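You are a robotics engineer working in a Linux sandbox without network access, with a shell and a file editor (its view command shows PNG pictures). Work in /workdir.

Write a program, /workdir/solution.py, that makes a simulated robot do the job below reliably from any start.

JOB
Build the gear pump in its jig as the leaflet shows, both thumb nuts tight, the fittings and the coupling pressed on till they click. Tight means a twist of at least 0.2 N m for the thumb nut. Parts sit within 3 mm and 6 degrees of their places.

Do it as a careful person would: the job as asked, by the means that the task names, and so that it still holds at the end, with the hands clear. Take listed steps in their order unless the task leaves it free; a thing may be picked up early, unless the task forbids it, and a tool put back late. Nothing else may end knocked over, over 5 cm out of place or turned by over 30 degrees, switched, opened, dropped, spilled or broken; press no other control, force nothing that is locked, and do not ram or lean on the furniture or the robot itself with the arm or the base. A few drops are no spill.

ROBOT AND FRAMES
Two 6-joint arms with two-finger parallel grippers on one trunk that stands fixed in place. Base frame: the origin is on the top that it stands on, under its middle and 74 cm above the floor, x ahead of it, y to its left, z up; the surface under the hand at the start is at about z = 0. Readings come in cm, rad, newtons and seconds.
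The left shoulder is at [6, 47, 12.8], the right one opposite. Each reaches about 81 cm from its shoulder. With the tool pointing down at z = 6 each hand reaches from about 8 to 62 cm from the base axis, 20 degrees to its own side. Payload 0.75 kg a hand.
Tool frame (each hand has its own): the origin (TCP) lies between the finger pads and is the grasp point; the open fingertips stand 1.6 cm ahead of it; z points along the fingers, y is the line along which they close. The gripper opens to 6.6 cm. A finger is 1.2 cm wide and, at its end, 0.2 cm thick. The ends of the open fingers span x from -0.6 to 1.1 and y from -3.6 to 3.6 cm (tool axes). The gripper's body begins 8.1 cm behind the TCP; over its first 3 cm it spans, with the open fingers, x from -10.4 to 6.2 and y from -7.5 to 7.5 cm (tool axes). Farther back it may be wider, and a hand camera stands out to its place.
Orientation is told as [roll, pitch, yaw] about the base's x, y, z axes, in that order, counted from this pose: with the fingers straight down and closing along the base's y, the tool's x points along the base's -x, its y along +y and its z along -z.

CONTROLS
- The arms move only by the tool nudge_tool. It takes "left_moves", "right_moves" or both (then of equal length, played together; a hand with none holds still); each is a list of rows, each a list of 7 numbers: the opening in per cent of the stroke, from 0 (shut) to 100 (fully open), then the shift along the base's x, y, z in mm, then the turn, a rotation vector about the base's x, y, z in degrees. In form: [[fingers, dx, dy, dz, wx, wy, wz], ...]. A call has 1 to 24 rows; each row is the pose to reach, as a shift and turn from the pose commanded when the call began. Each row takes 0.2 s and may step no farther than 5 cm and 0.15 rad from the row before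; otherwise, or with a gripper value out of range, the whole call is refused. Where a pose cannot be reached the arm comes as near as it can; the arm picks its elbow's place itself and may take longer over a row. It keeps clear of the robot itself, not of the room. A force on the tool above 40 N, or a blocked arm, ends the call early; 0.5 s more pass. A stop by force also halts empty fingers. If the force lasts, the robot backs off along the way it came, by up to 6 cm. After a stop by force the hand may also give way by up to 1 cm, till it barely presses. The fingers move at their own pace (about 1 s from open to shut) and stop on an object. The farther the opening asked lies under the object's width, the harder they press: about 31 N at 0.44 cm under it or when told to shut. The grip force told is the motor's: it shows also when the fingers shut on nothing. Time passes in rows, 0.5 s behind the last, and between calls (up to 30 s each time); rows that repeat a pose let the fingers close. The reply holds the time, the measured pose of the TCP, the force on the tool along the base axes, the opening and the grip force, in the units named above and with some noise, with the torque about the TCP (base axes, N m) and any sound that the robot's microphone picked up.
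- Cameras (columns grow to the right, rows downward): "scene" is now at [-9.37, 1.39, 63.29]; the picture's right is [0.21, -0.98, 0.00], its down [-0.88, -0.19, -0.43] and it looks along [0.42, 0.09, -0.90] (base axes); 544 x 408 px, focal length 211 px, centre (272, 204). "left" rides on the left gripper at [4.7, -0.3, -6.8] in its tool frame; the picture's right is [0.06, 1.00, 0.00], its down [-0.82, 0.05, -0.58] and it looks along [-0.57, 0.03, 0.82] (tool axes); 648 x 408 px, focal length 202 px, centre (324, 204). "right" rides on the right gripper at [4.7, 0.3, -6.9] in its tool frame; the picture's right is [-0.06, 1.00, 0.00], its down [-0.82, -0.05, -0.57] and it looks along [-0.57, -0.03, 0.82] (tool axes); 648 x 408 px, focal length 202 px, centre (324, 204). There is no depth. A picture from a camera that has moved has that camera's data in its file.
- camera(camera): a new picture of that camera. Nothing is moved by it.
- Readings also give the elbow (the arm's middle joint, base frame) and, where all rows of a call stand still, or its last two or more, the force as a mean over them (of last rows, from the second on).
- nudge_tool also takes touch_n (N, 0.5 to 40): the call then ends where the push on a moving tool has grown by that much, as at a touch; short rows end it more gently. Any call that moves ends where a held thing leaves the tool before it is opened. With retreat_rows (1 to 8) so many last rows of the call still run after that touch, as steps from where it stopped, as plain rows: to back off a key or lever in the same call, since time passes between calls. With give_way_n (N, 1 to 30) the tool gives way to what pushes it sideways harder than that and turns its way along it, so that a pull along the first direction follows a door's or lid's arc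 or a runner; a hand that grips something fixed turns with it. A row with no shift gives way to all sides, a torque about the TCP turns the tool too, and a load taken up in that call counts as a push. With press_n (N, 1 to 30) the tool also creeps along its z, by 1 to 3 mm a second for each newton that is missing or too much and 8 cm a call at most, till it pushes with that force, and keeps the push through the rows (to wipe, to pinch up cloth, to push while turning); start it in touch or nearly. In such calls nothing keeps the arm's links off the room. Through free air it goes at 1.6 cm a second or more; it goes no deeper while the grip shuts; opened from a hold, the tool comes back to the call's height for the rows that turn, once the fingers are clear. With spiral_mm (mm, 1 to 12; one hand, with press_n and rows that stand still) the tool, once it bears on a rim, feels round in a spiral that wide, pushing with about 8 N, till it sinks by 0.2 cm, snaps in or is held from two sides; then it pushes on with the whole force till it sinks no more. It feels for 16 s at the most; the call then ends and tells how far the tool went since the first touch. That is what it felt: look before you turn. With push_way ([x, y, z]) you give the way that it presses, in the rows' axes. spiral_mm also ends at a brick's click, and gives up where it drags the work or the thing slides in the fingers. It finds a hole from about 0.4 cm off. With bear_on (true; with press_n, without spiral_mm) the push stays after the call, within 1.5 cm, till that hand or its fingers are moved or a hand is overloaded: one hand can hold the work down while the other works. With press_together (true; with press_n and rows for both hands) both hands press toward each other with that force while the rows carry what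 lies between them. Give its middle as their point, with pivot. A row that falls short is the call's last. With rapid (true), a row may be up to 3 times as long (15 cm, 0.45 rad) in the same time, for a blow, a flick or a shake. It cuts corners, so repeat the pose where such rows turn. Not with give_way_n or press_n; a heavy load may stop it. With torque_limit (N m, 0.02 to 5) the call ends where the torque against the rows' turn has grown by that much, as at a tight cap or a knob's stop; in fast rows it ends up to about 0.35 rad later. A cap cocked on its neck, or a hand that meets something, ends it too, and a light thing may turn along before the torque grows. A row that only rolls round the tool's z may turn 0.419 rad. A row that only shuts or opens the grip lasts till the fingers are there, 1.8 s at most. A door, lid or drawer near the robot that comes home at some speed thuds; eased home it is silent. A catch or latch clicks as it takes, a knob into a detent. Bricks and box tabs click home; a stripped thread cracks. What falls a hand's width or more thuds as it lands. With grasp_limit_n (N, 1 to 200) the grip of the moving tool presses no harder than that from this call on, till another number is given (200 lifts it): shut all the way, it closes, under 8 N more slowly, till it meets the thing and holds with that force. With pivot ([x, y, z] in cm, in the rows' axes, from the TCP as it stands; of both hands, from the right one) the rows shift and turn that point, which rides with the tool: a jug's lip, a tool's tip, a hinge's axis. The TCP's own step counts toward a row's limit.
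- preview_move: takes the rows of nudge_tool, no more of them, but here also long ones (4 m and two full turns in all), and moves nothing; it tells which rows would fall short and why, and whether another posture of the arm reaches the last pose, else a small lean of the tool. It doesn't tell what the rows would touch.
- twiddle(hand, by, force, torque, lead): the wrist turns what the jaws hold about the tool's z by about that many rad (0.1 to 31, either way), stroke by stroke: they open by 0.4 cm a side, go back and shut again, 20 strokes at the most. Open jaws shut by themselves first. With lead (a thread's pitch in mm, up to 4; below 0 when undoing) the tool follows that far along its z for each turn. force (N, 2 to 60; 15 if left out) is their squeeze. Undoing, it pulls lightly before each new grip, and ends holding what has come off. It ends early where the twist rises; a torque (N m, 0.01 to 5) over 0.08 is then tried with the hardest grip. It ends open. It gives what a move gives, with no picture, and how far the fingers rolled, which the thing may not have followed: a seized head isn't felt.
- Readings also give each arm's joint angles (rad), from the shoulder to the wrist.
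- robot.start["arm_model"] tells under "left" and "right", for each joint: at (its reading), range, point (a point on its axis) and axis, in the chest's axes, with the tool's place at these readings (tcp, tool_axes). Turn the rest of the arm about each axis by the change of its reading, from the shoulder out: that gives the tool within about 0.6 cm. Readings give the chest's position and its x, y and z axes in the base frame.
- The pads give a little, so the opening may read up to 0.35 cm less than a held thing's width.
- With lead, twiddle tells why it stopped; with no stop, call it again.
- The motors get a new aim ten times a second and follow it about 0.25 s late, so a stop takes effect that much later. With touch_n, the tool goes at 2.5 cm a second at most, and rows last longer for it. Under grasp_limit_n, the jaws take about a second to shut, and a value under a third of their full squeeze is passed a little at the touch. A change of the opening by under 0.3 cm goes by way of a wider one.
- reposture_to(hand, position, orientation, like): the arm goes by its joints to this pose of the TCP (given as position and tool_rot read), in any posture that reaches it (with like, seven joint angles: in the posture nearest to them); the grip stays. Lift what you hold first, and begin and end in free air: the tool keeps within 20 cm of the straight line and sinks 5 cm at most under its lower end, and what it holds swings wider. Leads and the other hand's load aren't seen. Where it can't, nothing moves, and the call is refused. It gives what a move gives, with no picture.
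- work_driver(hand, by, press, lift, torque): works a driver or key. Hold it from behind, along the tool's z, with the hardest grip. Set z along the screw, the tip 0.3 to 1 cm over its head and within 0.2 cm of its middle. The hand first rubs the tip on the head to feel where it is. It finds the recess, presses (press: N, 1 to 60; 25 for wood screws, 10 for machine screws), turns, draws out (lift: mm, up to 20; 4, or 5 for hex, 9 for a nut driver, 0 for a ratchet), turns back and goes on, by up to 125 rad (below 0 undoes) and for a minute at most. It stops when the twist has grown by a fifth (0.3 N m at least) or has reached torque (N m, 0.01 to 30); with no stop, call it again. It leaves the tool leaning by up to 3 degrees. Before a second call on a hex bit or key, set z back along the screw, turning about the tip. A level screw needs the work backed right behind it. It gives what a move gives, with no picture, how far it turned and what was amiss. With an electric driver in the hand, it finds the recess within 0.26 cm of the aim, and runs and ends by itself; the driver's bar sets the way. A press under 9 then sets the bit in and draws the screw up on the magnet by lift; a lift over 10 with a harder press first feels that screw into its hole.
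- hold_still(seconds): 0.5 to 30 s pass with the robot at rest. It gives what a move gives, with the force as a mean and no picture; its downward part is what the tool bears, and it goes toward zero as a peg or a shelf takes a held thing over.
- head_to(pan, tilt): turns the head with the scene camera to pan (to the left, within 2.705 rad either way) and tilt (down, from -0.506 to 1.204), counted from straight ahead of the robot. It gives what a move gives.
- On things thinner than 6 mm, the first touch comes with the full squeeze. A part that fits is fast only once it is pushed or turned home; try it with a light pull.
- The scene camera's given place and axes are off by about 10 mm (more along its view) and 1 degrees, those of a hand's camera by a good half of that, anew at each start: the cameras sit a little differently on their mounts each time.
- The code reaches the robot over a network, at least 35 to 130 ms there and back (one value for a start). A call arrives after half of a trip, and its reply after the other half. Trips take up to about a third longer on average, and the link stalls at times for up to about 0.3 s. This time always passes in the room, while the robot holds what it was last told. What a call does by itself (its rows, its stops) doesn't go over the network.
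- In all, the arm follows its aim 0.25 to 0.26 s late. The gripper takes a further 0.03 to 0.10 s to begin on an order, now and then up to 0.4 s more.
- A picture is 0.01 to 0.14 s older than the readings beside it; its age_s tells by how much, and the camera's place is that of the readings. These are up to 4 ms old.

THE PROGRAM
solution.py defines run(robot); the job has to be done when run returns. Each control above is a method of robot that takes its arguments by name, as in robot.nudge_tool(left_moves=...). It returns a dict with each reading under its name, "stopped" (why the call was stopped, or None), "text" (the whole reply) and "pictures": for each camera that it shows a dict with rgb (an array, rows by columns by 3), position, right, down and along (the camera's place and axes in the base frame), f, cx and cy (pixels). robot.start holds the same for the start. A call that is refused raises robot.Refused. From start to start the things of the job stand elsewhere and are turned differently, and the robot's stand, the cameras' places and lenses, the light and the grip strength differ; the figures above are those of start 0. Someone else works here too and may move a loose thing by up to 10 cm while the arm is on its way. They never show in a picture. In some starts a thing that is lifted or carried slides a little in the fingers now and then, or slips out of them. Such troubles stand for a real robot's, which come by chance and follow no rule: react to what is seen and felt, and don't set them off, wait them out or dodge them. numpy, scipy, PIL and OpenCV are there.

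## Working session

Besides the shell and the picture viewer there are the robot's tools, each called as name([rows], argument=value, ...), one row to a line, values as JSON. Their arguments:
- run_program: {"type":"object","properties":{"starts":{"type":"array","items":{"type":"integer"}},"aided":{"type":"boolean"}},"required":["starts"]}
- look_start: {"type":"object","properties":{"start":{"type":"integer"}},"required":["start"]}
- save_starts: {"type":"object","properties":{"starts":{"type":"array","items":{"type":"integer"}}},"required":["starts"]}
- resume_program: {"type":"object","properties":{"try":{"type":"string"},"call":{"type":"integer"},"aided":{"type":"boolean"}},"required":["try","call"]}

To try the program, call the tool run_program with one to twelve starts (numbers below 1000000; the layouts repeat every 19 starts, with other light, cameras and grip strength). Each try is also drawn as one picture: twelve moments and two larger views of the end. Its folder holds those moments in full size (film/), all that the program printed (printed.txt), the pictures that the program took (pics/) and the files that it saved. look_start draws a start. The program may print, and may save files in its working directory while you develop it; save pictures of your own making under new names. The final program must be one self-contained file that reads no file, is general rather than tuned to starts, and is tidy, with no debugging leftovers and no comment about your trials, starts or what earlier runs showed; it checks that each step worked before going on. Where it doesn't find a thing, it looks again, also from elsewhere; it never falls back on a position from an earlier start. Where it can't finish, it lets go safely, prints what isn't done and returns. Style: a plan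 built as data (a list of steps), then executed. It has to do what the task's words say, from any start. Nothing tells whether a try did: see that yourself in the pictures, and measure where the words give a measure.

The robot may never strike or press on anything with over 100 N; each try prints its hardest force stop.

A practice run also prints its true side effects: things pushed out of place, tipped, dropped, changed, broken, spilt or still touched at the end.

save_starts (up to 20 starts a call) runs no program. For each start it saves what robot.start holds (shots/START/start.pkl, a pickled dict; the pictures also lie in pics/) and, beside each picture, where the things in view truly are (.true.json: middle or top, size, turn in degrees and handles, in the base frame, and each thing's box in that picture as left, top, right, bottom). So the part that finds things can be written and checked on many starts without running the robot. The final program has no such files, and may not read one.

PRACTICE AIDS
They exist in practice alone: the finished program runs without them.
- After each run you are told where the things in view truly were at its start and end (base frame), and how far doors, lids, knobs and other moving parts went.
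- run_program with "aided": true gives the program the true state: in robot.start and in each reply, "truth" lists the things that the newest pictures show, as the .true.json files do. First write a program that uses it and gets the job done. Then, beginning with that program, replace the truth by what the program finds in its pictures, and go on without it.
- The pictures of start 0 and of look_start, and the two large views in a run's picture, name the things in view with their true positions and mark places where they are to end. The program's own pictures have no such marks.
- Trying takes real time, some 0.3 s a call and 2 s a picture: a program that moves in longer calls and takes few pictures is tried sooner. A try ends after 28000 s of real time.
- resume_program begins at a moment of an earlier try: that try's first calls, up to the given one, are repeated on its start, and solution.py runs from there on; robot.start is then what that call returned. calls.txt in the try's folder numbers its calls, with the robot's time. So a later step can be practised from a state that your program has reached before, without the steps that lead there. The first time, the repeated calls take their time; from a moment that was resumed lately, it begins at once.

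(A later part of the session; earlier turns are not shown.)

```bash
cd /workdir; cat dev/src/g_handling.py
```

```text
# ---------------------------------------------------------------- picking and placing

OVERHEAD = 9.2      # a load that is carried this high clears the pump
RELAY = 9.0         # the strain that makes it worth putting a thing down on the way


@dataclass
class Hold:
    """A way to take a thing from where it is to where it is to be."""
    arm: Arm
    take: np.ndarray    # the tool's pose at either end
    put: np.ndarray
    start: np.ndarray   # the thing's pose at either end
    goal: np.ndarray
    strain: float


def tool_for(kind, held, goal, near):
    """The tool's pose, turned much as near is, at which a thing held so is at goal."""
    if kind.round:
        now = near @ held
        return moved(now, np.r_[origin(goal) - origin(now), np.cross(now[:3, 2], goal[:3, 2])]) @ inv(held)
    poses = goal @ kind.spins @ inv(held)
    return poses[np.argmin(norm(gap(near, poses)[:, 3:]))]


def top_over(thing, tool):
    """How far the top of a thing stands above the point where that tool pinches."""
    return carry(thing.pose, thing.kind.shape.corners)[:, 2].max() - carry(tool, thing.kind.pinch[None])[0, 2]


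class Handler(Finder):
    setbacks = 0        # with each of them, other ways to turn the hand are favoured

    def strain(self, arm, poses, opening, width, obstacles):
        """How awkward each of these poses of the tool is; infinite where it cannot be had."""
        joints = arm.joints_for(poses)
        room = np.minimum(arm.room(joints), arm.room(arm.joints_for(pose(3.5 * Z) @ poses)) + 0.05)
        good = (room > 0.04) & (poses[..., 2, 2] < -0.5)
        points, shut = hand_points(min(opening, STROKE)), hand_points(width)
        points = np.r_[points, shut[shut[:, 2] > 0]]
        clear = np.minimum(clearance(poses[good], points, obstacles, 1.2), carry(poses[good], points[points[:, 2] < 0])[..., 2].min(-1))
        clear = np.minimum(clear, clearance(inv(poses[good]), spikes(obstacles), [(fingers(min(opening, STROKE)), pose())], 1.2) + 0.3)
        strains = np.full(good.shape, np.inf)
        strains[good] = (3 * (1.2 - clear) ** 2 + 60 * np.maximum(0.2 - clear, 0) + 6 * np.maximum(0.3 - room[good], 0)
                         + joints[good][:, 3] ** 2 + 0.05 * np.abs(joints[good][:, 5])
                         + 0.5 * min(self.setbacks, 2) * (1 + np.cos(2 * joints[good][:, 5] + 2.4 * self.setbacks)))
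        return strains

    def best_hold(self, thing, start, goal, arms, steepest):
        """The least awkward way to take the thing from start to goal, leaning no more than steepest there."""
        kind, obstacles, holds = thing.kind, self.obstacles(thing), []
        fallen = tilt(start) > 0.3 and kind.turns > 2
        grips, bearings, leans = lattice([kind.grip, kind.height / 2][:1 + fallen], kind.bearings, np.radians(np.arange(-180, 180, 7.5))).T
        grasps = along(Z, grips) @ about(Z, bearings) @ about(Y, leans) @ DOWN @ pose(-kind.pinch)
        extras = fallen * (kind.grip - grips + min(self.setbacks, 2) * (1 + np.cos(5 * leans + 4 * grips + 2.4 * self.setbacks)))
        ends = [T @ kind.spins @ grasps[:, None] for T in (start, goal)]
        leans = [np.pi - tilt(poses) for poses in ends]
        fair = (leans[0].min(1) < (max(kind.steepest, 0.41) if tilt(start) < 0.1 and tilt(goal) < 0.1 else 1)) & (leans[1].min(1) < steepest)
        shies = along(Z, [0, max(0.5 - kind.grip, 0)])
        for arm in arms:
            strains = [self.strain(arm, shy @ poses[fair], kind.width + gape, kind.width, obstacles)
                       + lean[fair] + 3 * lean[fair] ** 2 + 30 * poses[fair][..., 2, 1] ** 2
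                       for poses, shy, gape, lean in zip(ends, shies, (1.8, 0.8), leans)]
            totals = strains[0].min(1) + strains[1].min(1) + extras[fair]
            if np.isfinite(totals).any():
                best = np.argmin(totals)
                take, put = (poses[fair][best, np.argmin(strain[best])] for poses, strain in zip(ends, strains))
                holds.append(Hold(arm, take, put, start, goal, totals[best]))
        return min(holds, key=lambda hold: hold.strain, default=Hold(None, start, goal, start, goal, np.inf))

    def free_spots(self, thing, near):
        """A few places on the bench with room for a hand, where both arms come."""
        spots = lattice(np.arange(12, 44, 2), np.arange(-24, 25, 2), [0])
        size = thing.kind.radius
        room = clearance(pose(spots), np.array([[0, 0, 0.3], [0, 0, 2]]), self.obstacles(thing), size + 5) - size
        reach = np.max([norm((spots - arm.shoulder)[:, :2]) for arm in self.arms], 0)
        merit, chosen = room - 0.4 * np.maximum(reach - 54, 0) - 0.02 * norm(spots - near), []
        for _ in range(3):
            chosen.append(spots[np.argmax(merit)])
            merit[norm(spots - chosen[-1]) < 5] = -np.inf
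        return chosen

    def next_hold(self, thing, goal):
        """The hold that takes the thing to goal, or else to a place from which that is easier."""
        kind = thing.kind
        starts = [thing.pose] + [thing.pose @ kind.flip] * int(kind.flips and tilt(thing.pose) > 1.3)
        options = [(hold.strain, hold) for hold in (self.best_hold(thing, start, goal, self.arms, kind.steepest) for start in starts)]
        if min(strain for strain, _ in options) > RELAY:
            yaws = about(Z, np.arange(4) * np.pi / 2)
            stances = np.r_[yaws[:4 if kind.turns == 1 else 1], yaws[:4 * (tilt(thing.pose) > 0.6 and kind.turns > 2)] @ kind.lying]
            for T in (pose(self.free_spots(thing, origin(thing.pose)))[:, None] @ stances).reshape(-1, 4, 4):
                if tilt(T) < 0.1:
                    onward = self.best_hold(thing, T, goal, self.arms, kind.steepest).strain
                else:
                    onward = self.best_hold(thing, T, pose(origin(T) * [1, 1, 0]), self.arms, 1.0).strain + RELAY + 3
                firsts = [self.best_hold(thing, start, T, self.arms, 1.0) for start in starts]
                options += [(first.strain + RELAY - 2 + onward, first) for first in firsts]
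        least, best = min(options, key=lambda option: option[0])
        if least > 80:
            raise Lost(thing, "lies where no hand can take it")
        return best

    def reach_up(self, arm, T, *rises):
        """Joints for T raised by the first of these heights that the arm can reach."""
        joints = arm.joints_for(along(Z, rises) @ T)
        return joints[np.argmax(arm.room(joints) > 0)]

    def rise(self, arm, height):
        """Go straight up, as far as the arm can."""
        arm.line(arm.tool_at(self.reach_up(arm, arm.tool, *np.linspace(height, 0.2, 8))), 0.9)

    def lift(self, arm):
        """Raise the arm's load off its footing; from the pump, above all that stands there."""
        corners = carry(inv(self.jig) @ arm.tool @ arm.load.pose, arm.load.kind.shape.corners)
        on_pump = (np.abs(corners.mean(0)[:2]) < (3.5, 7.5)).all()
        self.rise(arm, max(OVERHEAD - corners[:, 2].min(), 1) if on_pump else 2.5)

    def first_look(self, arm, thing, take, over):
        """Look at the thing from above the grasp, and from another side than the grasp itself will."""
        shifts = lattice((-3.5, -2, 0), (-2.5, 0, 2.5), (-4, -2.5, -1))
        poses = pose(over * Z) @ take @ pose(shifts)
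        joints, middle = arm.joints_for(poses), carry(thing.pose, thing.kind.middle[None])[0]
        rows = View(arm.lens, pose()).project(carry(inv(poses @ arm.mount), middle[None]))[:, 0, 1]
        parallax = norm(unit(origin(poses @ arm.mount) - middle) - unit(origin(take @ arm.mount) - middle))
        merit = (parallax - 0.03 * shifts[:, 2] - 0.02 * np.maximum(65 - rows, 0) - 9 * (arm.room(joints) < 0)
                 - 0.06 * np.abs(shifts[:, 1]) + clearance(poses, hand_points(STROKE)[::2], self.obstacles(), 2))
        self.travel(arm, joints[np.argmax(merit)])
        return arm.look()

    def grasp(self, thing, hold, steepest):
        """Look at the thing and close the fingers on it. Returns the hold as it came out."""
        kind, arm, thing.pose = thing.kind, self.take_turn(hold.arm), hold.start
        over = top_over(thing, hold.take) + 1.3
        arm.grip = min(100 * (kind.width + 1.8) / STROKE, 100)
        self.measure(self.first_look(arm, thing, hold.take, over), thing)
        hold, before = self.best_hold(thing, thing.pose, hold.goal, [arm], steepest), thing.pose
        if hold.strain > 70:
            raise Trouble(f"the {arm.side} hand cannot take the {kind.name} as it lies")
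        self.travel(arm, self.reach_up(arm, hold.take, over + 1.5, over + 0.5))
        arm.line(pose(over * Z) @ hold.take)
        self.measure(arm.look(), thing)
        take = tool_for(kind, inv(hold.take) @ before, thing.pose, hold.take)
        take[2, 3] += max(0.06 - carry(take, hand_points(kind.width))[:, 2].min(), 0)
        arm.line(pose(0.7 * Z) @ take, 0.8)
        arm.settle(take, kind.pinch, 0.1, 2)
        if arm.lower(take, kind.pinch) < 0.4:
            arm.set_opening(0)
        if abs(arm.opening - kind.width + 0.15) > 0.35:
            self.withdraw(arm, kind.width + 1.8, over)
            raise Lost(thing, "was missed by the fingers")
        held = inv(arm.tool) @ thing.pose
        held[1, 3] -= carry(held, kind.grip * Z[None])[0, 1]
        thing.pose, thing.doubt = held, turned(thing.doubt, inv(arm.tool)) + spread((0.04, 0.03, 0.04), (0.01, 0.015, 0.02))
        self.things.remove(thing)
        arm.load = thing
        return hold

    def gauge(self, arm, joints, play=0.35):
        """Look at the load on the way to above these joint values. True if it has slid down or turned (by up to play) in the fingers."""
        thing, kind, views = arm.load, arm.load.kind.bare(), []
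        tool, pinch = arm.tool_at(joints), pose(kind.pinch)
        height = OVERHEAD + tool[2, 3] - carry(tool @ thing.pose, kind.shape.corners)[:, 2].min()
        for nearer in (8, 4, 0):
            self.travel(arm, self.raised(arm, joints, height, nearer))
            views.append(arm.look())
            views[-1].camera, views[-1].blockers = arm.mount, [(fingers(arm.opening), pose())]
        firm, guesses = recognise(views, kind, thing.pose, thing.doubt + spread((0.04, 0.01, 0.04), (0.003, 0.01, 0.005))), []
        drops = np.arange(-0.6, 1.5, 0.04)
        for angle in np.arange(-play, play, 0.05):
            T = pinch @ about(Y, angle) @ inv(pinch) @ thing.pose
            poses = along(-tool[2, :3] * [1, 0, 1], drops) @ T
            scores = joint_likeness(views, kind, T, 1.0)(poses) - 0.1 * abs(angle) - 0.03 * np.abs(drops)
            guesses.append((scores.max(), poses[np.argmax(scores)]))
        slid = best_of(recognise(views, kind, T, thing.doubt + pivoted(spread((0.02, 0.01, 0.06), (0.003, 0.025, 0.005)), T, origin(inv(T) @ pinch)))
                       for _, T in sorted(guesses, key=lambda guess: -guess[0])[:2])
        found = slid if slid.merit > firm.merit + 0.06 else firm
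        thing.pose, thing.doubt = found.pose, found.covariance
        return found is slid

    def withdraw(self, arm, opening, rise):
        arm.set_opening(opening)
        self.rise(arm, rise)

    def let_go(self, arm):
        thing, arm.load = arm.load, None
        thing.pose, thing.doubt = arm.tool @ thing.pose, spread(0.12, 0.02)
        self.things.append(thing)
        self.withdraw(arm, thing.kind.width + 0.8, top_over(thing, arm.tool) + 2)

    def set_down(self, arm, goal, near):
        """Put the arm's load on the bench, with the tool turned much as near is."""
        thing = arm.load
        self.gauge(arm, self.reach_up(arm, tool_for(thing.kind, thing.pose, goal, near), 3, 2))
        put = tool_for(thing.kind, thing.pose, goal, near)
        self.travel(arm, self.reach_up(arm, put, 3, 2))
        arm.line(pose(1.0 * Z) @ put, 0.8)
        arm.settle(put, origin(thing.pose), 0.2)
        arm.lower(pose(-0.6 * Z) @ put, origin(thing.pose), 0.35, push=0.25)
        resting = put @ thing.pose
        self.let_go(arm)
        thing.pose, thing.doubt = resting, spread((0.25, 0.25, 0.1), 0.02)

    def put_aside(self, arm):
        """Put the arm's load on a free part of the bench."""
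        self.lift(arm)
        self.gauge(arm, arm.joints, 1.6)
        thing, kind, foot = arm.load, arm.load.kind, origin(arm.tool @ arm.load.pose)
        stances = about(Z, np.arange(16) * np.pi / 8)[:, None] @ np.array([pose(), kind.lying][:1 + (kind.turns > 2)])
        goals = (pose(self.free_spots(thing, foot))[:, None] @ stances.reshape(-1, 4, 4)).reshape(-1, 4, 4)
        tools = goals @ inv(thing.pose)
        best = np.argmin(self.strain(arm, tools, kind.width + 0.8, kind.width, self.obstacles()) + 5 * tilt(goals))
        self.set_down(arm, goals[best], tools[best])
```

```bash
cd /workdir; cat dev/src/h_job.py
```

```text
# ---------------------------------------------------------------- the job

LEAD = 0.0175       # how far a thumb nut sinks for each rad
SWEEP = 2.8         # how far the tool rolls either way
TIGHT = 0.2         # N m
TURNING = 60        # a nut that is not tight after so many rad is not on its thread
ATTEMPTS = 10
DITHER = [(0, 0, 0), (0, 0, 0), (0.12, 0, 0), (-0.06, 0.1, 0), (-0.06, -0.1, 0)]


@dataclass
class Step:
    """Fit a part of this kind. Heights are those of its underside, in the jig's frame."""
    kind: Kind
    place: tuple
    seat: float         # where it ends
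    entry: float        # where its close fit begins
    clear: float        # above which it meets nothing
    finish: str = "rest"

    @property
    def stop(self):
        """How far the part is lowered before it is finished."""
        return self.entry if self.finish == "screw" else self.seat


class Builder(Handler):
    fast = False        # whether the present step's part has clicked or got tight
    turned = 0.0        # how far it has been screwed on

    def fitted(self, kind):
        return [thing for thing in self.things if thing.fitted and thing.kind is kind]

    def sight_jig(self, view, arm, step):
        """Where the jig lies as the arm reckons at this moment. The cover has play, so it guides only what sits in it."""
        shape = Shape().join(JIG, pose())
        for thing in self.things:
            if thing.fitted:
                shape.join(thing.kind.shape, inv(self.jig) @ thing.pose, edges=thing.kind is COVER and step.place not in STUDS)
        if self.fitted(HOUSING):
            shape.edges = shape.edges[(shape.edges[:, 2] < PLATE_TOP + 0.1) | (shape.edges[:, 2] > COVER_TOP - 0.1)]
        others = [(thing.kind.shape, thing.pose) for thing in self.things if not thing.fitted]
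        others += [(arm.load.kind.shape, arm.tool @ arm.load.pose)] if arm.load else []
        found = fit([view], shape, self.jig, spread(0.1, 0.005), others=others)
        return found.pose if found.support > 0.4 else self.jig

    def place_of(self, step, height):
        """The pose of the step's part at that height over its place."""
        turn = 0.0
        if step.kind is IDLER_GEAR:
            turn = TOOTH / 2 - heading(inv(self.jig) @ self.fitted(DRIVE_GEAR)[0].pose)
        return self.jig @ pose((*step.place, height), turn * Z)

    def line_up(self, arm, step, near, dither):
        """Look at the held part's place. Returns the tool's pose for its stop."""
        view, thing = arm.look(), arm.load
        shift = self.sight_jig(view, arm, step) @ inv(self.jig)
        if step.kind is IDLER_GEAR:
            mate = self.fitted(DRIVE_GEAR)[0]
            found = fit([view], mate.kind.shape, shift @ mate.pose, spread(0.05, (0.01, 0.01, 0.03)), others=[(thing.kind.shape, arm.tool @ thing.pose)])
            mate.pose = inv(shift) @ found.pose
        return pose(dither) @ tool_for(thing.kind, thing.pose, shift @ self.place_of(step, step.stop), near)

    def sink(self, arm, target):
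        """Lower a part that has entered its place. True if it gets down to the target."""
        foot = origin(arm.load.pose)
        depth = origin((arm.tool - target) @ pose(foot))[2]
        return arm.lower(pose(-(depth + 0.15) * Z) @ arm.tool, foot) < 0.7

    def insert(self, arm, step, near):
        """Bring the held part to its place and lower it to its stop."""
        thing, entry, clear = arm.load, step.entry - step.stop, step.clear - step.stop
        kind, goal = thing.kind, self.place_of(step, step.stop)
        for tries, dither in enumerate(DITHER):
            slid = self.gauge(arm, self.reach_up(arm, tool_for(kind, thing.pose, goal, near), clear + 2.5, clear + 1.6), 1.6 if tries else 0.35)
            target = tool_for(kind, thing.pose, goal, near)
            if slid and (np.pi - tilt(target) > kind.steepest + 0.05 or self.strain(arm, target[None], kind.width + 0.8, kind.width, self.obstacles())[0] > 25):
                raise Trouble(f"the {kind.name} has slid too far in the fingers")
            self.travel(arm, self.reach_up(arm, target, clear + 2.5, clear + 1.6))
            arm.line(pose((clear + 1.2) * Z) @ target, 0.8)
            target, foot = self.line_up(arm, step, near, dither), origin(thing.pose)
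            if clear > entry:
                arm.lower(pose((clear + 0.4) * Z) @ target, foot)
                arm.settle(target, foot, 0.07)
            arm.lower(pose((entry + 0.5) * Z) @ target, foot)
            target, foot = self.line_up(arm, step, near, dither), origin(thing.pose)
            arm.settle(target, foot)
            left = arm.lower(pose((entry - 0.45) * Z) @ target, foot, 0.33)
            if left < 0.9 if step.finish == "screw" else left < 0.2 and self.sink(arm, target):
                return
            arm.line(pose(1.0 * Z) @ arm.tool, 0.5)
            self.lift(arm)
        raise Trouble(f"the {kind.name} does not go in")

    def tighten(self, arm):
        """Turn on by small steps. True once the nut bears a twist well over the one asked for."""
        twists = [0.0]
        while len(twists) < 20 and arm.joints[5] < JOINT_HIGH[5] - 0.04:
            arm.shove(np.r_[np.zeros(5), 0.03])
            twists.append(arm.reply[arm.side + "_ft_torque"][2])
            if min(twists[-2:]) > 1.8 * TIGHT:
                return True
        return len(twists) > 10 and np.median(twists[-5:]) > 1.4 * TIGHT

    def screw_on(self, arm):
        """Turn the nut that stands on its stud, stroke by stroke. True once it is tight."""
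        centre, begun = origin(arm.tool @ pose(NUT.pinch)), self.turned
        centre[2] = (arm.tool @ arm.load.pose)[2, 3] + NUT.grip
        while self.turned < TURNING:
            start = arm.joints[5]
            if not arm.roll(SWEEP, 0.14, torque_limit=TIGHT) and self.tighten(arm):
                return True
            self.turned += max(arm.joints[5] - start, 1)
            arm.set_opening(NUT.width + 1.1)
            arm.roll(-SWEEP, 0.4, rapid=True)
            goal = pose(centre - min(LEAD * (self.turned - begun + SWEEP), 0.7) * Z, Z * heading(arm.tool @ DOWN)) @ DOWN @ pose(-NUT.pinch)
            arm.lower(goal, NUT.pinch, 0.3)
            arm.settle(goal, NUT.pinch, 0.1, 2)
            arm.set_opening(0)
        return False

    def press_home(self, arm):
        """Press ever harder on the held part. True once it clicks."""
        def clicked():
            return "snap" in arm.heard or "click" in arm.heard
        bend, count = arm.bend(4, origin(arm.load.pose)), 0
        while count < (2 if clicked() else 7):
            count += 1
            if not arm.shove(bend):
                return clicked()
        arm.shove(-count * bend)
        return clicked()

    def offset(self, thing, step):
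        """How far the thing is beside the step's seat, and how far above it."""
        miss, corners = inv(self.place_of(step, step.seat)) @ thing.pose, thing.kind.shape.corners
        aside = norm(carry(miss, thing.kind.middle[None])[0, :2]) + max(tilt(miss) - 0.08, 0) * 3
        return aside, (carry(miss, corners) - corners)[:, 2].max()

    def accept(self, thing, step):
        """Count the thing as fitted if it sits in the step's seat."""
        aside, above = self.offset(thing, step)
        thing.fitted = max(aside, above) < 0.6 if self.fast else aside < 0.3 and above < 0.35 and step.finish == "rest"
        if thing.fitted:
            seat = self.place_of(step, step.seat)
            thing.pose = seat @ about(Z, heading(inv(seat) @ thing.pose) if thing.kind.turns == 12 else 0.0)
        return thing.fitted

    def check(self, arm, thing, step):
        """See that the part that was let go sits in its place."""
        view, seat = arm.look(), self.place_of(step, step.seat)
        shift = self.sight_jig(view, arm, step) @ inv(self.jig)
        seat = shift @ seat @ about(Z, heading(inv(seat) @ thing.pose) if thing.kind.turns == 12 else 0.0)
        seated, left = (recognise([view], thing.kind, T, thing.doubt, self.obstacles(thing)) for T in (seat, thing.pose))
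        found = left if left.merit > seated.merit + 0.1 else seated
        thing.pose = inv(shift) @ found.pose
        if found.merit < 0.45 or not self.accept(thing, step):
            raise Lost(thing, "is not seen in its seat")

    def part_for(self, step):
        loose = [thing for thing in self.things if thing.kind is step.kind and not thing.fitted]
        seat = origin(self.place_of(step, step.seat))
        return min(loose, key=lambda thing: norm(origin(thing.pose) - seat)) if loose else self.search(step.kind)

    def attempt(self, step):
        """Take the step's part one stage further. True once it is fitted."""
        thing, goal = self.part_for(step), self.place_of(step, step.stop)
        if self.accept(thing, step):
            return True
        aside, above = self.offset(thing, step)
        threaded = step.finish == "screw" and aside < 0.3 and above < step.entry - step.seat + 0.3 and self.turned < TURNING
        hold = self.best_hold(thing, thing.pose, goal, self.arms, step.kind.steepest) if threaded else self.next_hold(thing, goal)
        hold = self.grasp(thing, hold, step.kind.steepest if hold.goal is goal else 1.0)
        arm = hold.arm
        if not threaded:
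            arm.heard, self.turned = "", 0.0
            self.lift(arm)
            if hold.goal is not goal:
                self.set_down(arm, hold.goal, hold.put)
                return False
            self.insert(arm, step, hold.put)
        try:
            self.fast = step.finish != "rest" and {"screw": self.screw_on, "press": self.press_home}[step.finish](arm)
        finally:
            self.let_go(arm)
        self.check(arm, thing, step)
        return True

    def recover(self, step, trouble):
        """Empty the hands, and find the thing again that was lost."""
        if isinstance(trouble, Lost):
            thing = trouble.thing
            for arm in self.arms:
                if arm.load is thing:
                    self.let_go(arm)
            self.things = [other for other in self.things if other is not thing]
            last = origin(thing.pose @ pose(thing.kind.middle))
            self.letdowns.append((thing.kind, last))
            self.search(thing.kind, last, [self.place_of(step, step.seat), thing.pose])
        for arm in self.arms:
            if arm.load:
                self.put_aside(arm)

    def carry_out(self, step):
        """Fit the step's part, whatever goes amiss on the way."""
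        self.fast, self.turned, self.setbacks, trouble = False, 0.0, 0, None
        for _ in range(ATTEMPTS):
            try:
                if trouble:
                    self.recover(step, trouble)
                trouble = None
                if self.attempt(step):
                    return
            except (Trouble, self.robot.Refused) as error:
                print(f"Fitting the {step.kind.name}: {error}.")
                trouble, self.setbacks = error, self.setbacks + 1
        raise Missing(f"the {step.kind.name} could not be fitted")

    def stand_down(self):
        """Put down what is held and take both hands away."""
        for arm in self.arms:
            if arm.load:
                with suppress(Trouble, self.robot.Refused):
                    self.put_aside(arm)
            with suppress(Trouble, self.robot.Refused):
                if arm.load:
                    self.let_go(arm)
                self.park(arm)


PLAN = [
    Step(AXLE, IDLER_HOLE, seat=1.8, entry=BASE_TOP, clear=BASE_TOP),
    *(Step(DOWEL, hole, seat=1.8, entry=BASE_TOP, clear=BASE_TOP) for hole in DOWEL_HOLES),
    Step(DRIVE_GEAR, DRIVE_HOLE, seat=1.9, entry=BASE_TOP, clear=BASE_TOP),
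    Step(IDLER_GEAR, IDLER_HOLE, seat=BASE_TOP, entry=4.4, clear=5.6),
    Step(HOUSING, (0, 0), seat=BASE_TOP, entry=5.4, clear=8.1),
    Step(COVER, (0, 0), seat=HOUSING_TOP, entry=5.6, clear=8.1),
    *(Step(WASHER, stud, seat=COVER_TOP, entry=STUD_TOP, clear=STUD_TOP) for stud in STUDS),
    Step(BUSH, DRIVE_HOLE, seat=4.7, entry=COVER_TOP, clear=8.1),
    *(Step(NUT, stud, seat=6.0, entry=STUD_TOP, clear=STUD_TOP, finish="screw") for stud in STUDS),
    Step(INLET, INLET_PORT, seat=4.8, entry=COVER_TOP, clear=COVER_TOP, finish="press"),
    Step(OUTLET, OUTLET_PORT, seat=4.8, entry=COVER_TOP, clear=COVER_TOP, finish="press"),
    Step(COUPLING, DRIVE_HOLE, seat=6.9, entry=8.1, clear=8.1, finish="press"),
]


def run(robot):
    builder, done = Builder(robot), 0
    try:
        builder.survey()
        for step in PLAN:
            builder.carry_out(step)
            done += 1
        print("The pump is built.")
    except Exception as error:
        print(f"Stopped: {error}. Not fitted: {', '.join(step.kind.name for step in PLAN[done:])}.")
    builder.stand_down()
```

```bash
cd /workdir; cat dev/src/f_finding.py
```

```text
# ---------------------------------------------------------------- finding things

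CELL = 0.25
CELLS = lattice(np.arange(-8, 72, CELL), np.arange(-56, 56, CELL), [0]).reshape(320, 448, 3)
ROUGH = spread((0.6, 0.6, 0.15), (0.004, 0.004, 0.07))     # how well a chart tells a pose
LIKELY = 0.7                                                # the merit from which a thing counts as found
JITTER = spread(0.04, 0.002)                                # what one move adds to the doubt of a pose
NOTHING = Fit(pose(), ROUGH, ROUGH, 0, 0)
FAMILY = {"steel": 1, "white": 1, "red": 2, "orange": 2, "bronze": 2, "brass": 2, "warm": 2, "blue": 4, "black": 8, "mat": 16}
EVERY_FAMILY = 31


class Chart:
    """Several views of the bench laid over each other, with what is known blanked out."""

    def __init__(self, views, furniture):
        self.views = views
        self.blanked = [view.covered(view.blockers + furniture, 4) * np.uint8(EVERY_FAMILY) for view in views]

    def blank(self, kind, T):
        """Where this thing shows, the pictures tell nothing more of its families of paints."""
        families = EVERY_FAMILY if kind is LEAFLET else sum({FAMILY["steel"]} | {FAMILY[paint] for paint, _, _ in kind.marks})
        for view, blanked in zip(self.views, self.blanked):
            margin = 1 + int(0.5 * view.focal / norm(origin(T) - origin(view.camera)))
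            blanked[view.covered([(kind.shape, T)], min(margin, 8))] |= families

    def layer(self, paint, z, slack):
        """How much of a paint shows at each cell of that height, or within slack cells of it."""
        total, weights = 0.0, 0.04
        for view, blanked in zip(self.views, self.blanked):
            back, clear = inv(view.camera), (blanked & FAMILY[paint]) == 0
            plane = np.c_[back[:3, 1] * CELL, back[:3, 0] * CELL, carry(back, CELLS[0, :1] + z * Z)[0]]
            warp = np.array([[view.focal, 0, view.centre[0]], [0, view.focal, view.centre[1]], [0, 0, 1]]) @ plane
            weight, values = (cv2.warpPerspective(np.float32(image), warp, CELLS.shape[1::-1], flags=cv2.INTER_LINEAR | cv2.WARP_INVERSE_MAP)
                              for image in (clear, view.paints[paint] * clear))
            sight = origin(view.camera) - z * Z - CELLS[::4, ::4]
            sharpness = (sight @ view.camera[:3, 2] < -1) * np.clip(sight[..., 2] * 600 / norm(sight) ** 3, 0, 1)
            weight *= cv2.resize(sharpness, CELLS.shape[1::-1])
            total, weights = total + weight * cv2.dilate(values, np.ones((2 * slack + 1,) * 2)), weights + weight
        return total / weights / 255

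    def spots(self, kind, allowed, count=4):
        """The few poses on the allowed cells at which the paints tell best of a standing thing of this kind."""
        slight, stride, edge = kind.shape.corners[:, 0].max() < 0.7, 1 if kind.turns > 2 else 2, 100
        layers = [np.pad(self.layer(paint, spots[0, 2], int(slight and weight > 0)), edge) for paint, spots, weight in kind.marks]
        angles = [0.0] if kind.turns > 2 else np.radians(np.arange(0, 360 / kind.turns, 4))
        cells, allowed = CELLS[::stride, ::stride], allowed[::stride, ::stride]
        scores = np.zeros((len(angles), *allowed.shape), np.float32)
        for angle, sheet in zip(angles, scores):
            for layer, (_, spots, weight) in zip(layers, kind.marks):
                for row, column in np.rint(carry(about(Z, angle), spots)[:, :2] / CELL).astype(int) + edge:
                    sheet += weight / len(spots) * layer[row:row + CELLS.shape[0]:stride, column:column + CELLS.shape[1]:stride]
        best = (cv2.blur(scores[0], (3, 3)) if slight else scores.max(0)) * allowed
        least, poses = max(0.5 * best.max(), 0.15), []
        while len(poses) < count and best.max() > least:
            row, column = np.unravel_index(np.argmax(best), best.shape)
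            poses.append(pose(cells[row, column], angles[np.argmax(scores[:, row, column])] * Z))
            best *= norm(cells - cells[row, column]) > max(kind.radius, 2.5)
        return poses


def cells_of(shape, T, margin, z):
    """The cells that lie within margin of a shape at that height."""
    cells = norm(CELLS - origin(T) * [1, 1, 0]) < norm(shape.corners).max() + 1
    cells[cells] = shape.distance(carry(inv(T), CELLS[cells] + z * Z)) < margin
    return cells


def best_views(views, kind, T, others):
    """The few views that show a thing at this pose largest and most whole."""
    points = carry(T, kind.shape.corners[::1 + len(kind.shape.corners) // 24])
    return sorted(views, key=lambda view: view.sees(points, others).mean() ** 2 / norm(origin(T) - origin(view.camera)))[-4:]


def height_at(relief, points):
    row, column = np.moveaxis(np.rint((points - CELLS[0, 0])[..., :2] / CELL).astype(int), -1, 0)
    return relief[row.clip(0, len(relief) - 1), column.clip(0, len(relief[0]) - 1)]


class Finder(Bench):

    def overview(self):
        """A picture from the head, with both arms out of the way."""
        for arm in self.arms:
            self.park(arm)
        self.robot.head_to(pan=0.0, tilt=1.1)
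        picture = self.robot.camera(camera="scene")["pictures"]["scene"]
        return View(picture, camera_pose(picture))

    def floor(self):
        """The cells on which a loose thing may stand."""
        free = (CELLS[..., 0] > -6) & (CELLS[..., 0] < 62) & (np.abs(CELLS[..., 1]) < 50)
        for shape, T in self.furniture + [(thing.kind.shape, thing.pose) for thing in self.things if thing.kind.height > 10]:
            free &= ~cells_of(shape, T, -0.3, 1.0)
        return free & ~cells_of(JIG, self.jig, 0, 2.0)

    def rough_out(self, scene):
        """Find the jig and the leaflet in the head's picture."""
        poses = Chart([scene], self.furniture).spots(STAND, self.floor() & (np.abs(CELLS[..., 1]) < 30), 1)
        if not poses:
            raise Trouble("the jig is not to be seen")
        self.jig = poses[0] @ about(Z, wrapped(heading(poses[0]), np.pi) - heading(poses[0]))
        self.take_stock([scene], [LEAFLET])

    def true_up(self, scene):
        """Correct the head camera's pose by the jig, whose place the hands have measured."""
        covariance = spread(1.0, 0.015)
        start = climb(contrast(scene, JIG, self.jig, 2), self.jig, covariance, count=1000)
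        found = fit([scene], JIG, self.jig, covariance, start, (3, 2, 1.5))
        if found.support > 0.5:
            scene.camera = self.jig @ inv(found.pose) @ scene.camera
        return scene

    def chart(self, views):
        """A chart of these views without the things that are known."""
        chart = Chart(views, self.furniture)
        for kind, T in [(STAND, self.jig)] + [(thing.kind, thing.pose) for thing in self.things]:
            chart.blank(kind, T)
        return chart

    def homes(self, kind):
        """The empty places on the holders that things of this kind are kept on."""
        holder, places = HOLDERS.get(kind, (None, []))
        poses = [thing.pose @ pose(place) for thing in self.things if thing.kind is holder for place in places]
        return [T for T in poses if all(norm(origin(T) - origin(thing.pose)) > 1 for thing in self.things)]

    def guesses(self, kind, T):
        """The poses that a standing thing may have that is roughly at T."""
        poses = [T @ about(Z, angle) for angle in {1: (0, np.pi), 2: (0, np.pi / 2), 12: TOOTH * np.arange(3) / 3}.get(kind.turns, [0])]
        if JIG.distance(origin(inv(self.jig) @ T) + 0.4 * Z) < 0.8 and T[2, 3] < 0.3:
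            poses += [pose(PLATE_TOP * Z) @ each for each in poses]
        return poses

    def standing(self, chart, kind):
        """The best fit of a thing of this kind that stands upright on the chart."""
        tall, others, fits = kind.height > 10, self.obstacles(), [NOTHING]
        doubt = spread((1.5, 1.5, 0.05), (0.004, 0.004, 0.07)) if tall else ROUGH
        for T in self.homes(kind) or chart.spots(kind, CELLS[..., 0] > self.jig[0, 3] if tall else self.floor()):
            views = best_views(chart.views, kind, T, others)
            fits += [recognise(views, kind, guess, doubt, others) for guess in self.guesses(kind, T)]
        waist = kind.shape.corners * [0.7, 0.7, 0] + kind.middle
        return best_of(found for found in fits if found is NOTHING or clearance(found.pose, waist, [(JIG, self.jig)]) > -0.1)

    def take_stock(self, views, kinds):
        """Find a standing thing for each of these kinds. Returns the kinds for which the views show none."""
        chart, missing = self.chart(views), []
        for kind in kinds:
            found = self.standing(chart, kind)
            if found.merit > LIKELY * (0.6 if kind.turns == 12 else 1):
                self.things.append(Thing(kind, found.pose, ROUGH))
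                chart.blank(kind, found.pose)
            else:
                missing.append(kind)
        return missing

    def survey(self):
        """Calibrate both arms and find what stands on the bench."""
        scene, views = self.overview(), []
        self.rough_out(scene)
        for arm in self.arms:
            arm.find_mount([arm.lens])
            views += [(arm, view) for view in self.calibrate(arm)]
        views = self.sweep(self.floor(), [arm.place(view) for arm, view in views], 12)
        self.things = []
        for kind in self.take_stock(views + [self.true_up(scene)], STOCK):
            if kind.width:
                with suppress(Missing):
                    self.search(kind)

    def measure(self, view, thing):
        """Refine a standing thing's pose by this view."""
        rough, others = thing.doubt is ROUGH, self.obstacles(thing)
        found = best_of(recognise([view], thing.kind, T, thing.doubt + JITTER, others) for T in (self.guesses(thing.kind, thing.pose) if rough else [thing.pose]))
        if found.merit < (0.75 if rough else 0.45):
            raise Lost(thing)
        thing.pose, thing.doubt = found.pose, found.covariance

    def sweep(self, cells, views, looks):
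        """Add pictures from the hands to the views till these cells are well seen."""
        spots = CELLS[::12, ::12][cells[::12, ::12]]

        def sharpness(cameras, lens):
            local = carry(inv(cameras), spots)
            heights = origin(cameras)[..., 2:]
            seen = lens.read(~lens.covered(lens.blockers, 4), lens.project(carry(lens.camera, local))) * (local[..., 2] > 1)
            return seen * np.minimum(heights * 800 / norm(local) ** 3, 1)

        options = []
        for arm in self.arms:
            joints = self.vantages(arm, self.random.choice(spots, 500) + self.random.uniform((-12, -12, 15), (12, 12, 24), (500, 3)))
            options.append((joints, sharpness(arm.tool_at(joints) @ arm.mount, arm.field())))
        seen, chosen = sum((sharpness(view.camera, view) for view in views), np.zeros(len(spots))), []
        for _ in range(looks):
            gains = [(np.exp(-seen) * (1 - np.exp(-gain))).sum(-1) for _, gain in options]
            side = np.argmax([gain.max(initial=0) for gain in gains])
            if len(gains[side]):
                joints, gain = options[side]
                chosen.append((side, joints[np.argmax(gains[side])]))
                seen = seen + gain[np.argmax(gains[side])]
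        return views + [self.look_from(self.arms[side], joints) for side, joints in sorted(chosen, key=lambda pair: (pair[0], pair[1][5]))]

    # ------------------------------------------------------------ things gone astray

    def close_ups(self, place, size, height):
        """Three pictures of a place from near by but above that height, from sides as unlike as can be had."""
        places = place * [1, 1, 0] + self.random.uniform((-14, -14, max(height + 4, 8)), (14, 14, 20), (3000, 3))
        marks, options = circle(size, place[2] + 0.5, place, 8), []
        for arm in self.arms:
            joints = self.vantages(arm, places, marks, 3.0)
            eyes = origin(arm.tool_at(joints) @ arm.mount)
            hidden = ~unhidden(eyes, place + Z, self.obstacles())
            sights, chosen = unit(eyes - place), []
            merit = sights[:, 2] - 0.05 * norm(eyes - place) - hidden
            for _ in range(min(3, len(joints))):
                unlike = np.min([norm(sights - sights[index]) for index in chosen] + [np.full(len(joints), 0.9)], 0)
                chosen.append(np.argmax(merit + 1.5 * unlike))
            options.append(((merit[chosen] + 3).sum(), arm, joints[chosen]))
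        _, arm, chosen = max(options, key=lambda option: option[0])
        return [self.look_from(arm, joints) for joints in sorted(chosen, key=lambda joints: joints[5])]

    def relief(self):
        """For each cell, the top of what is known to stand on it."""
        heights = np.zeros(CELLS.shape[:2])
        for shape, T in self.obstacles()[len(self.furniture):]:
            near = norm(CELLS - origin(T) * [1, 1, 0]) < norm(shape.corners).max()
            for solid in shape.solids:
                over = solid.hides(carry(inv(T), CELLS[near] - Z), origin(inv(T) @ pose(origin(T) + 1000 * Z)), 0)
                heights[near] = np.maximum(heights[near], over * carry(T, solid.corners)[:, 2].max())
        return heights

    def inspect(self, kind, place, span, likely):
        """The best fit of a thing of this kind within span of a place, however it lies, or in one of the likely poses."""
        relief, others, corners = self.relief(), self.obstacles(), kind.shape.corners
        skin = np.r_[corners, corners * [1, 1, 0] + kind.middle, corners * [0.5, 0.5, 1]]
        views = self.close_ups(place * [1, 1, 0] + Z * height_at(relief, place), min(span / 2 + kind.radius, 5), kind.height)
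        if not views:
            return NOTHING
        views = [view.overlook(others) for view in views]
        spots, guesses = place * [1, 1, 0] + lattice(*[np.arange(-span, span + 0.1, 0.25)] * 2, [0]), []
        for T in kind.attitudes():
            points = carry(T, skin)
            lifts = (height_at(relief, spots[:, None] + points) - points[:, 2]).max(1)
            raised = lifts > 0.1 - points[:, 2].min()
            poses = pose(np.r_[spots - points[:, 2].min() * Z, spots[raised] + np.outer(lifts[raised], Z)]) @ T
            scores = joint_likeness(views, kind, pose(place * [1, 1, 0] + np.median(lifts) * Z) @ T, 2.0)(poses)
            scores -= 0.5 * np.maximum(-clearance(poses, skin[::7], others, 0.1) - 0.4, 0)
            guesses.append((scores.max(), poses[np.argmax(scores)]))
        likely = [T for T in [*likely, *self.homes(kind)] if norm((origin(T) - place)[:2]) < span + 2]
        fits = []
        for T in [T for _, T in sorted(guesses, key=lambda guess: -guess[0])[:6]] + likely:
            rough = recognise(views, kind, T, pivoted(spread(0.25, 0.15), T, kind.middle), others).pose
            fits += [recognise(views, kind, each, pivoted(spread(0.08, 0.05), each, kind.middle), others)
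                     for each in ([rough] if kind.flips or kind.turns < 12 else [rough, rough @ kind.flip])]
        for found in fits:
            middle = carry(found.pose, kind.middle[None])[0]
            if all(norm((middle - origin(T))[:2]) > 1 for T in likely):
                depth = -min(clearance(found.pose, skin, others), carry(found.pose, skin)[:, 2].min())
                found.merit -= 1.5 * max(depth - 0.2, 0)
            found.merit -= 0.1 * sum(other is kind and norm(middle - spot) < 1.5 for other, spot in self.letdowns)
        return max(fits, key=lambda found: found.merit + 0.1 * np.log1p(found.support * found.count))

    def recount(self, views, cells):
        """Find anew the loose things that stand on these cells; one that is not found keeps its place."""
        for thing in sorted(self.things, key=lambda thing: STOCK.index(thing.kind)):
            if not thing.fitted and tilt(thing.pose) < 0.1 and height_at(cells, origin(thing.pose)):
                self.things.remove(thing)
                if self.take_stock(views, [thing.kind]):
                    self.things.append(thing)

    def leads(self, kind, last):
        """Places worth a close look for a thing of this kind, each with the span to search, from near its last place to all over."""
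        floor = self.floor()
        rounds = [(floor, 16)] * 2
        if last is not None:
            rounds.insert(0, (floor & (norm((CELLS - last)[..., :2]) < 15), 6))
            yield last, 3.0
        for cells, looks in rounds:
            views = self.sweep(cells, [], looks) + ([self.true_up(self.overview())] if cells is floor else [])
            self.recount(views, cells)
            chart = self.chart(views)
            found = self.standing(chart, kind)
            places = [origin(T) for T in [found.pose] * int(found.merit > 0.5) + chart.spots(kind.blot(), cells, 3)]
            yield from ((place, 2.0) for index, place in enumerate(places) if not index or norm((place - places[0])[:2]) > 1.5)
            yield from ((place, 5.0) for place in carry(self.jig, lattice([0], (0, -7, 7), [0]))
                        if cells is floor or norm((place - last)[:2]) < 15)

    def search(self, kind, last=None, likely=()):
        """Find a thing of this kind that is not among the known ones."""
        found = NOTHING
        for count, (place, span) in enumerate(self.leads(kind, last)):
            found = best_of([found, self.inspect(kind, place, span, likely)])
            if found.merit > 0.95 - 0.025 * count:
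                break
        if found.merit < 0.6:
            raise Missing(f"the {kind.name} is nowhere to be seen")
        T = found.pose @ kind.flip if kind.flips and tilt(found.pose) > np.pi / 2 else found.pose
        self.things.append(Thing(kind, T, found.covariance + JITTER))
        return self.things[-1]
```

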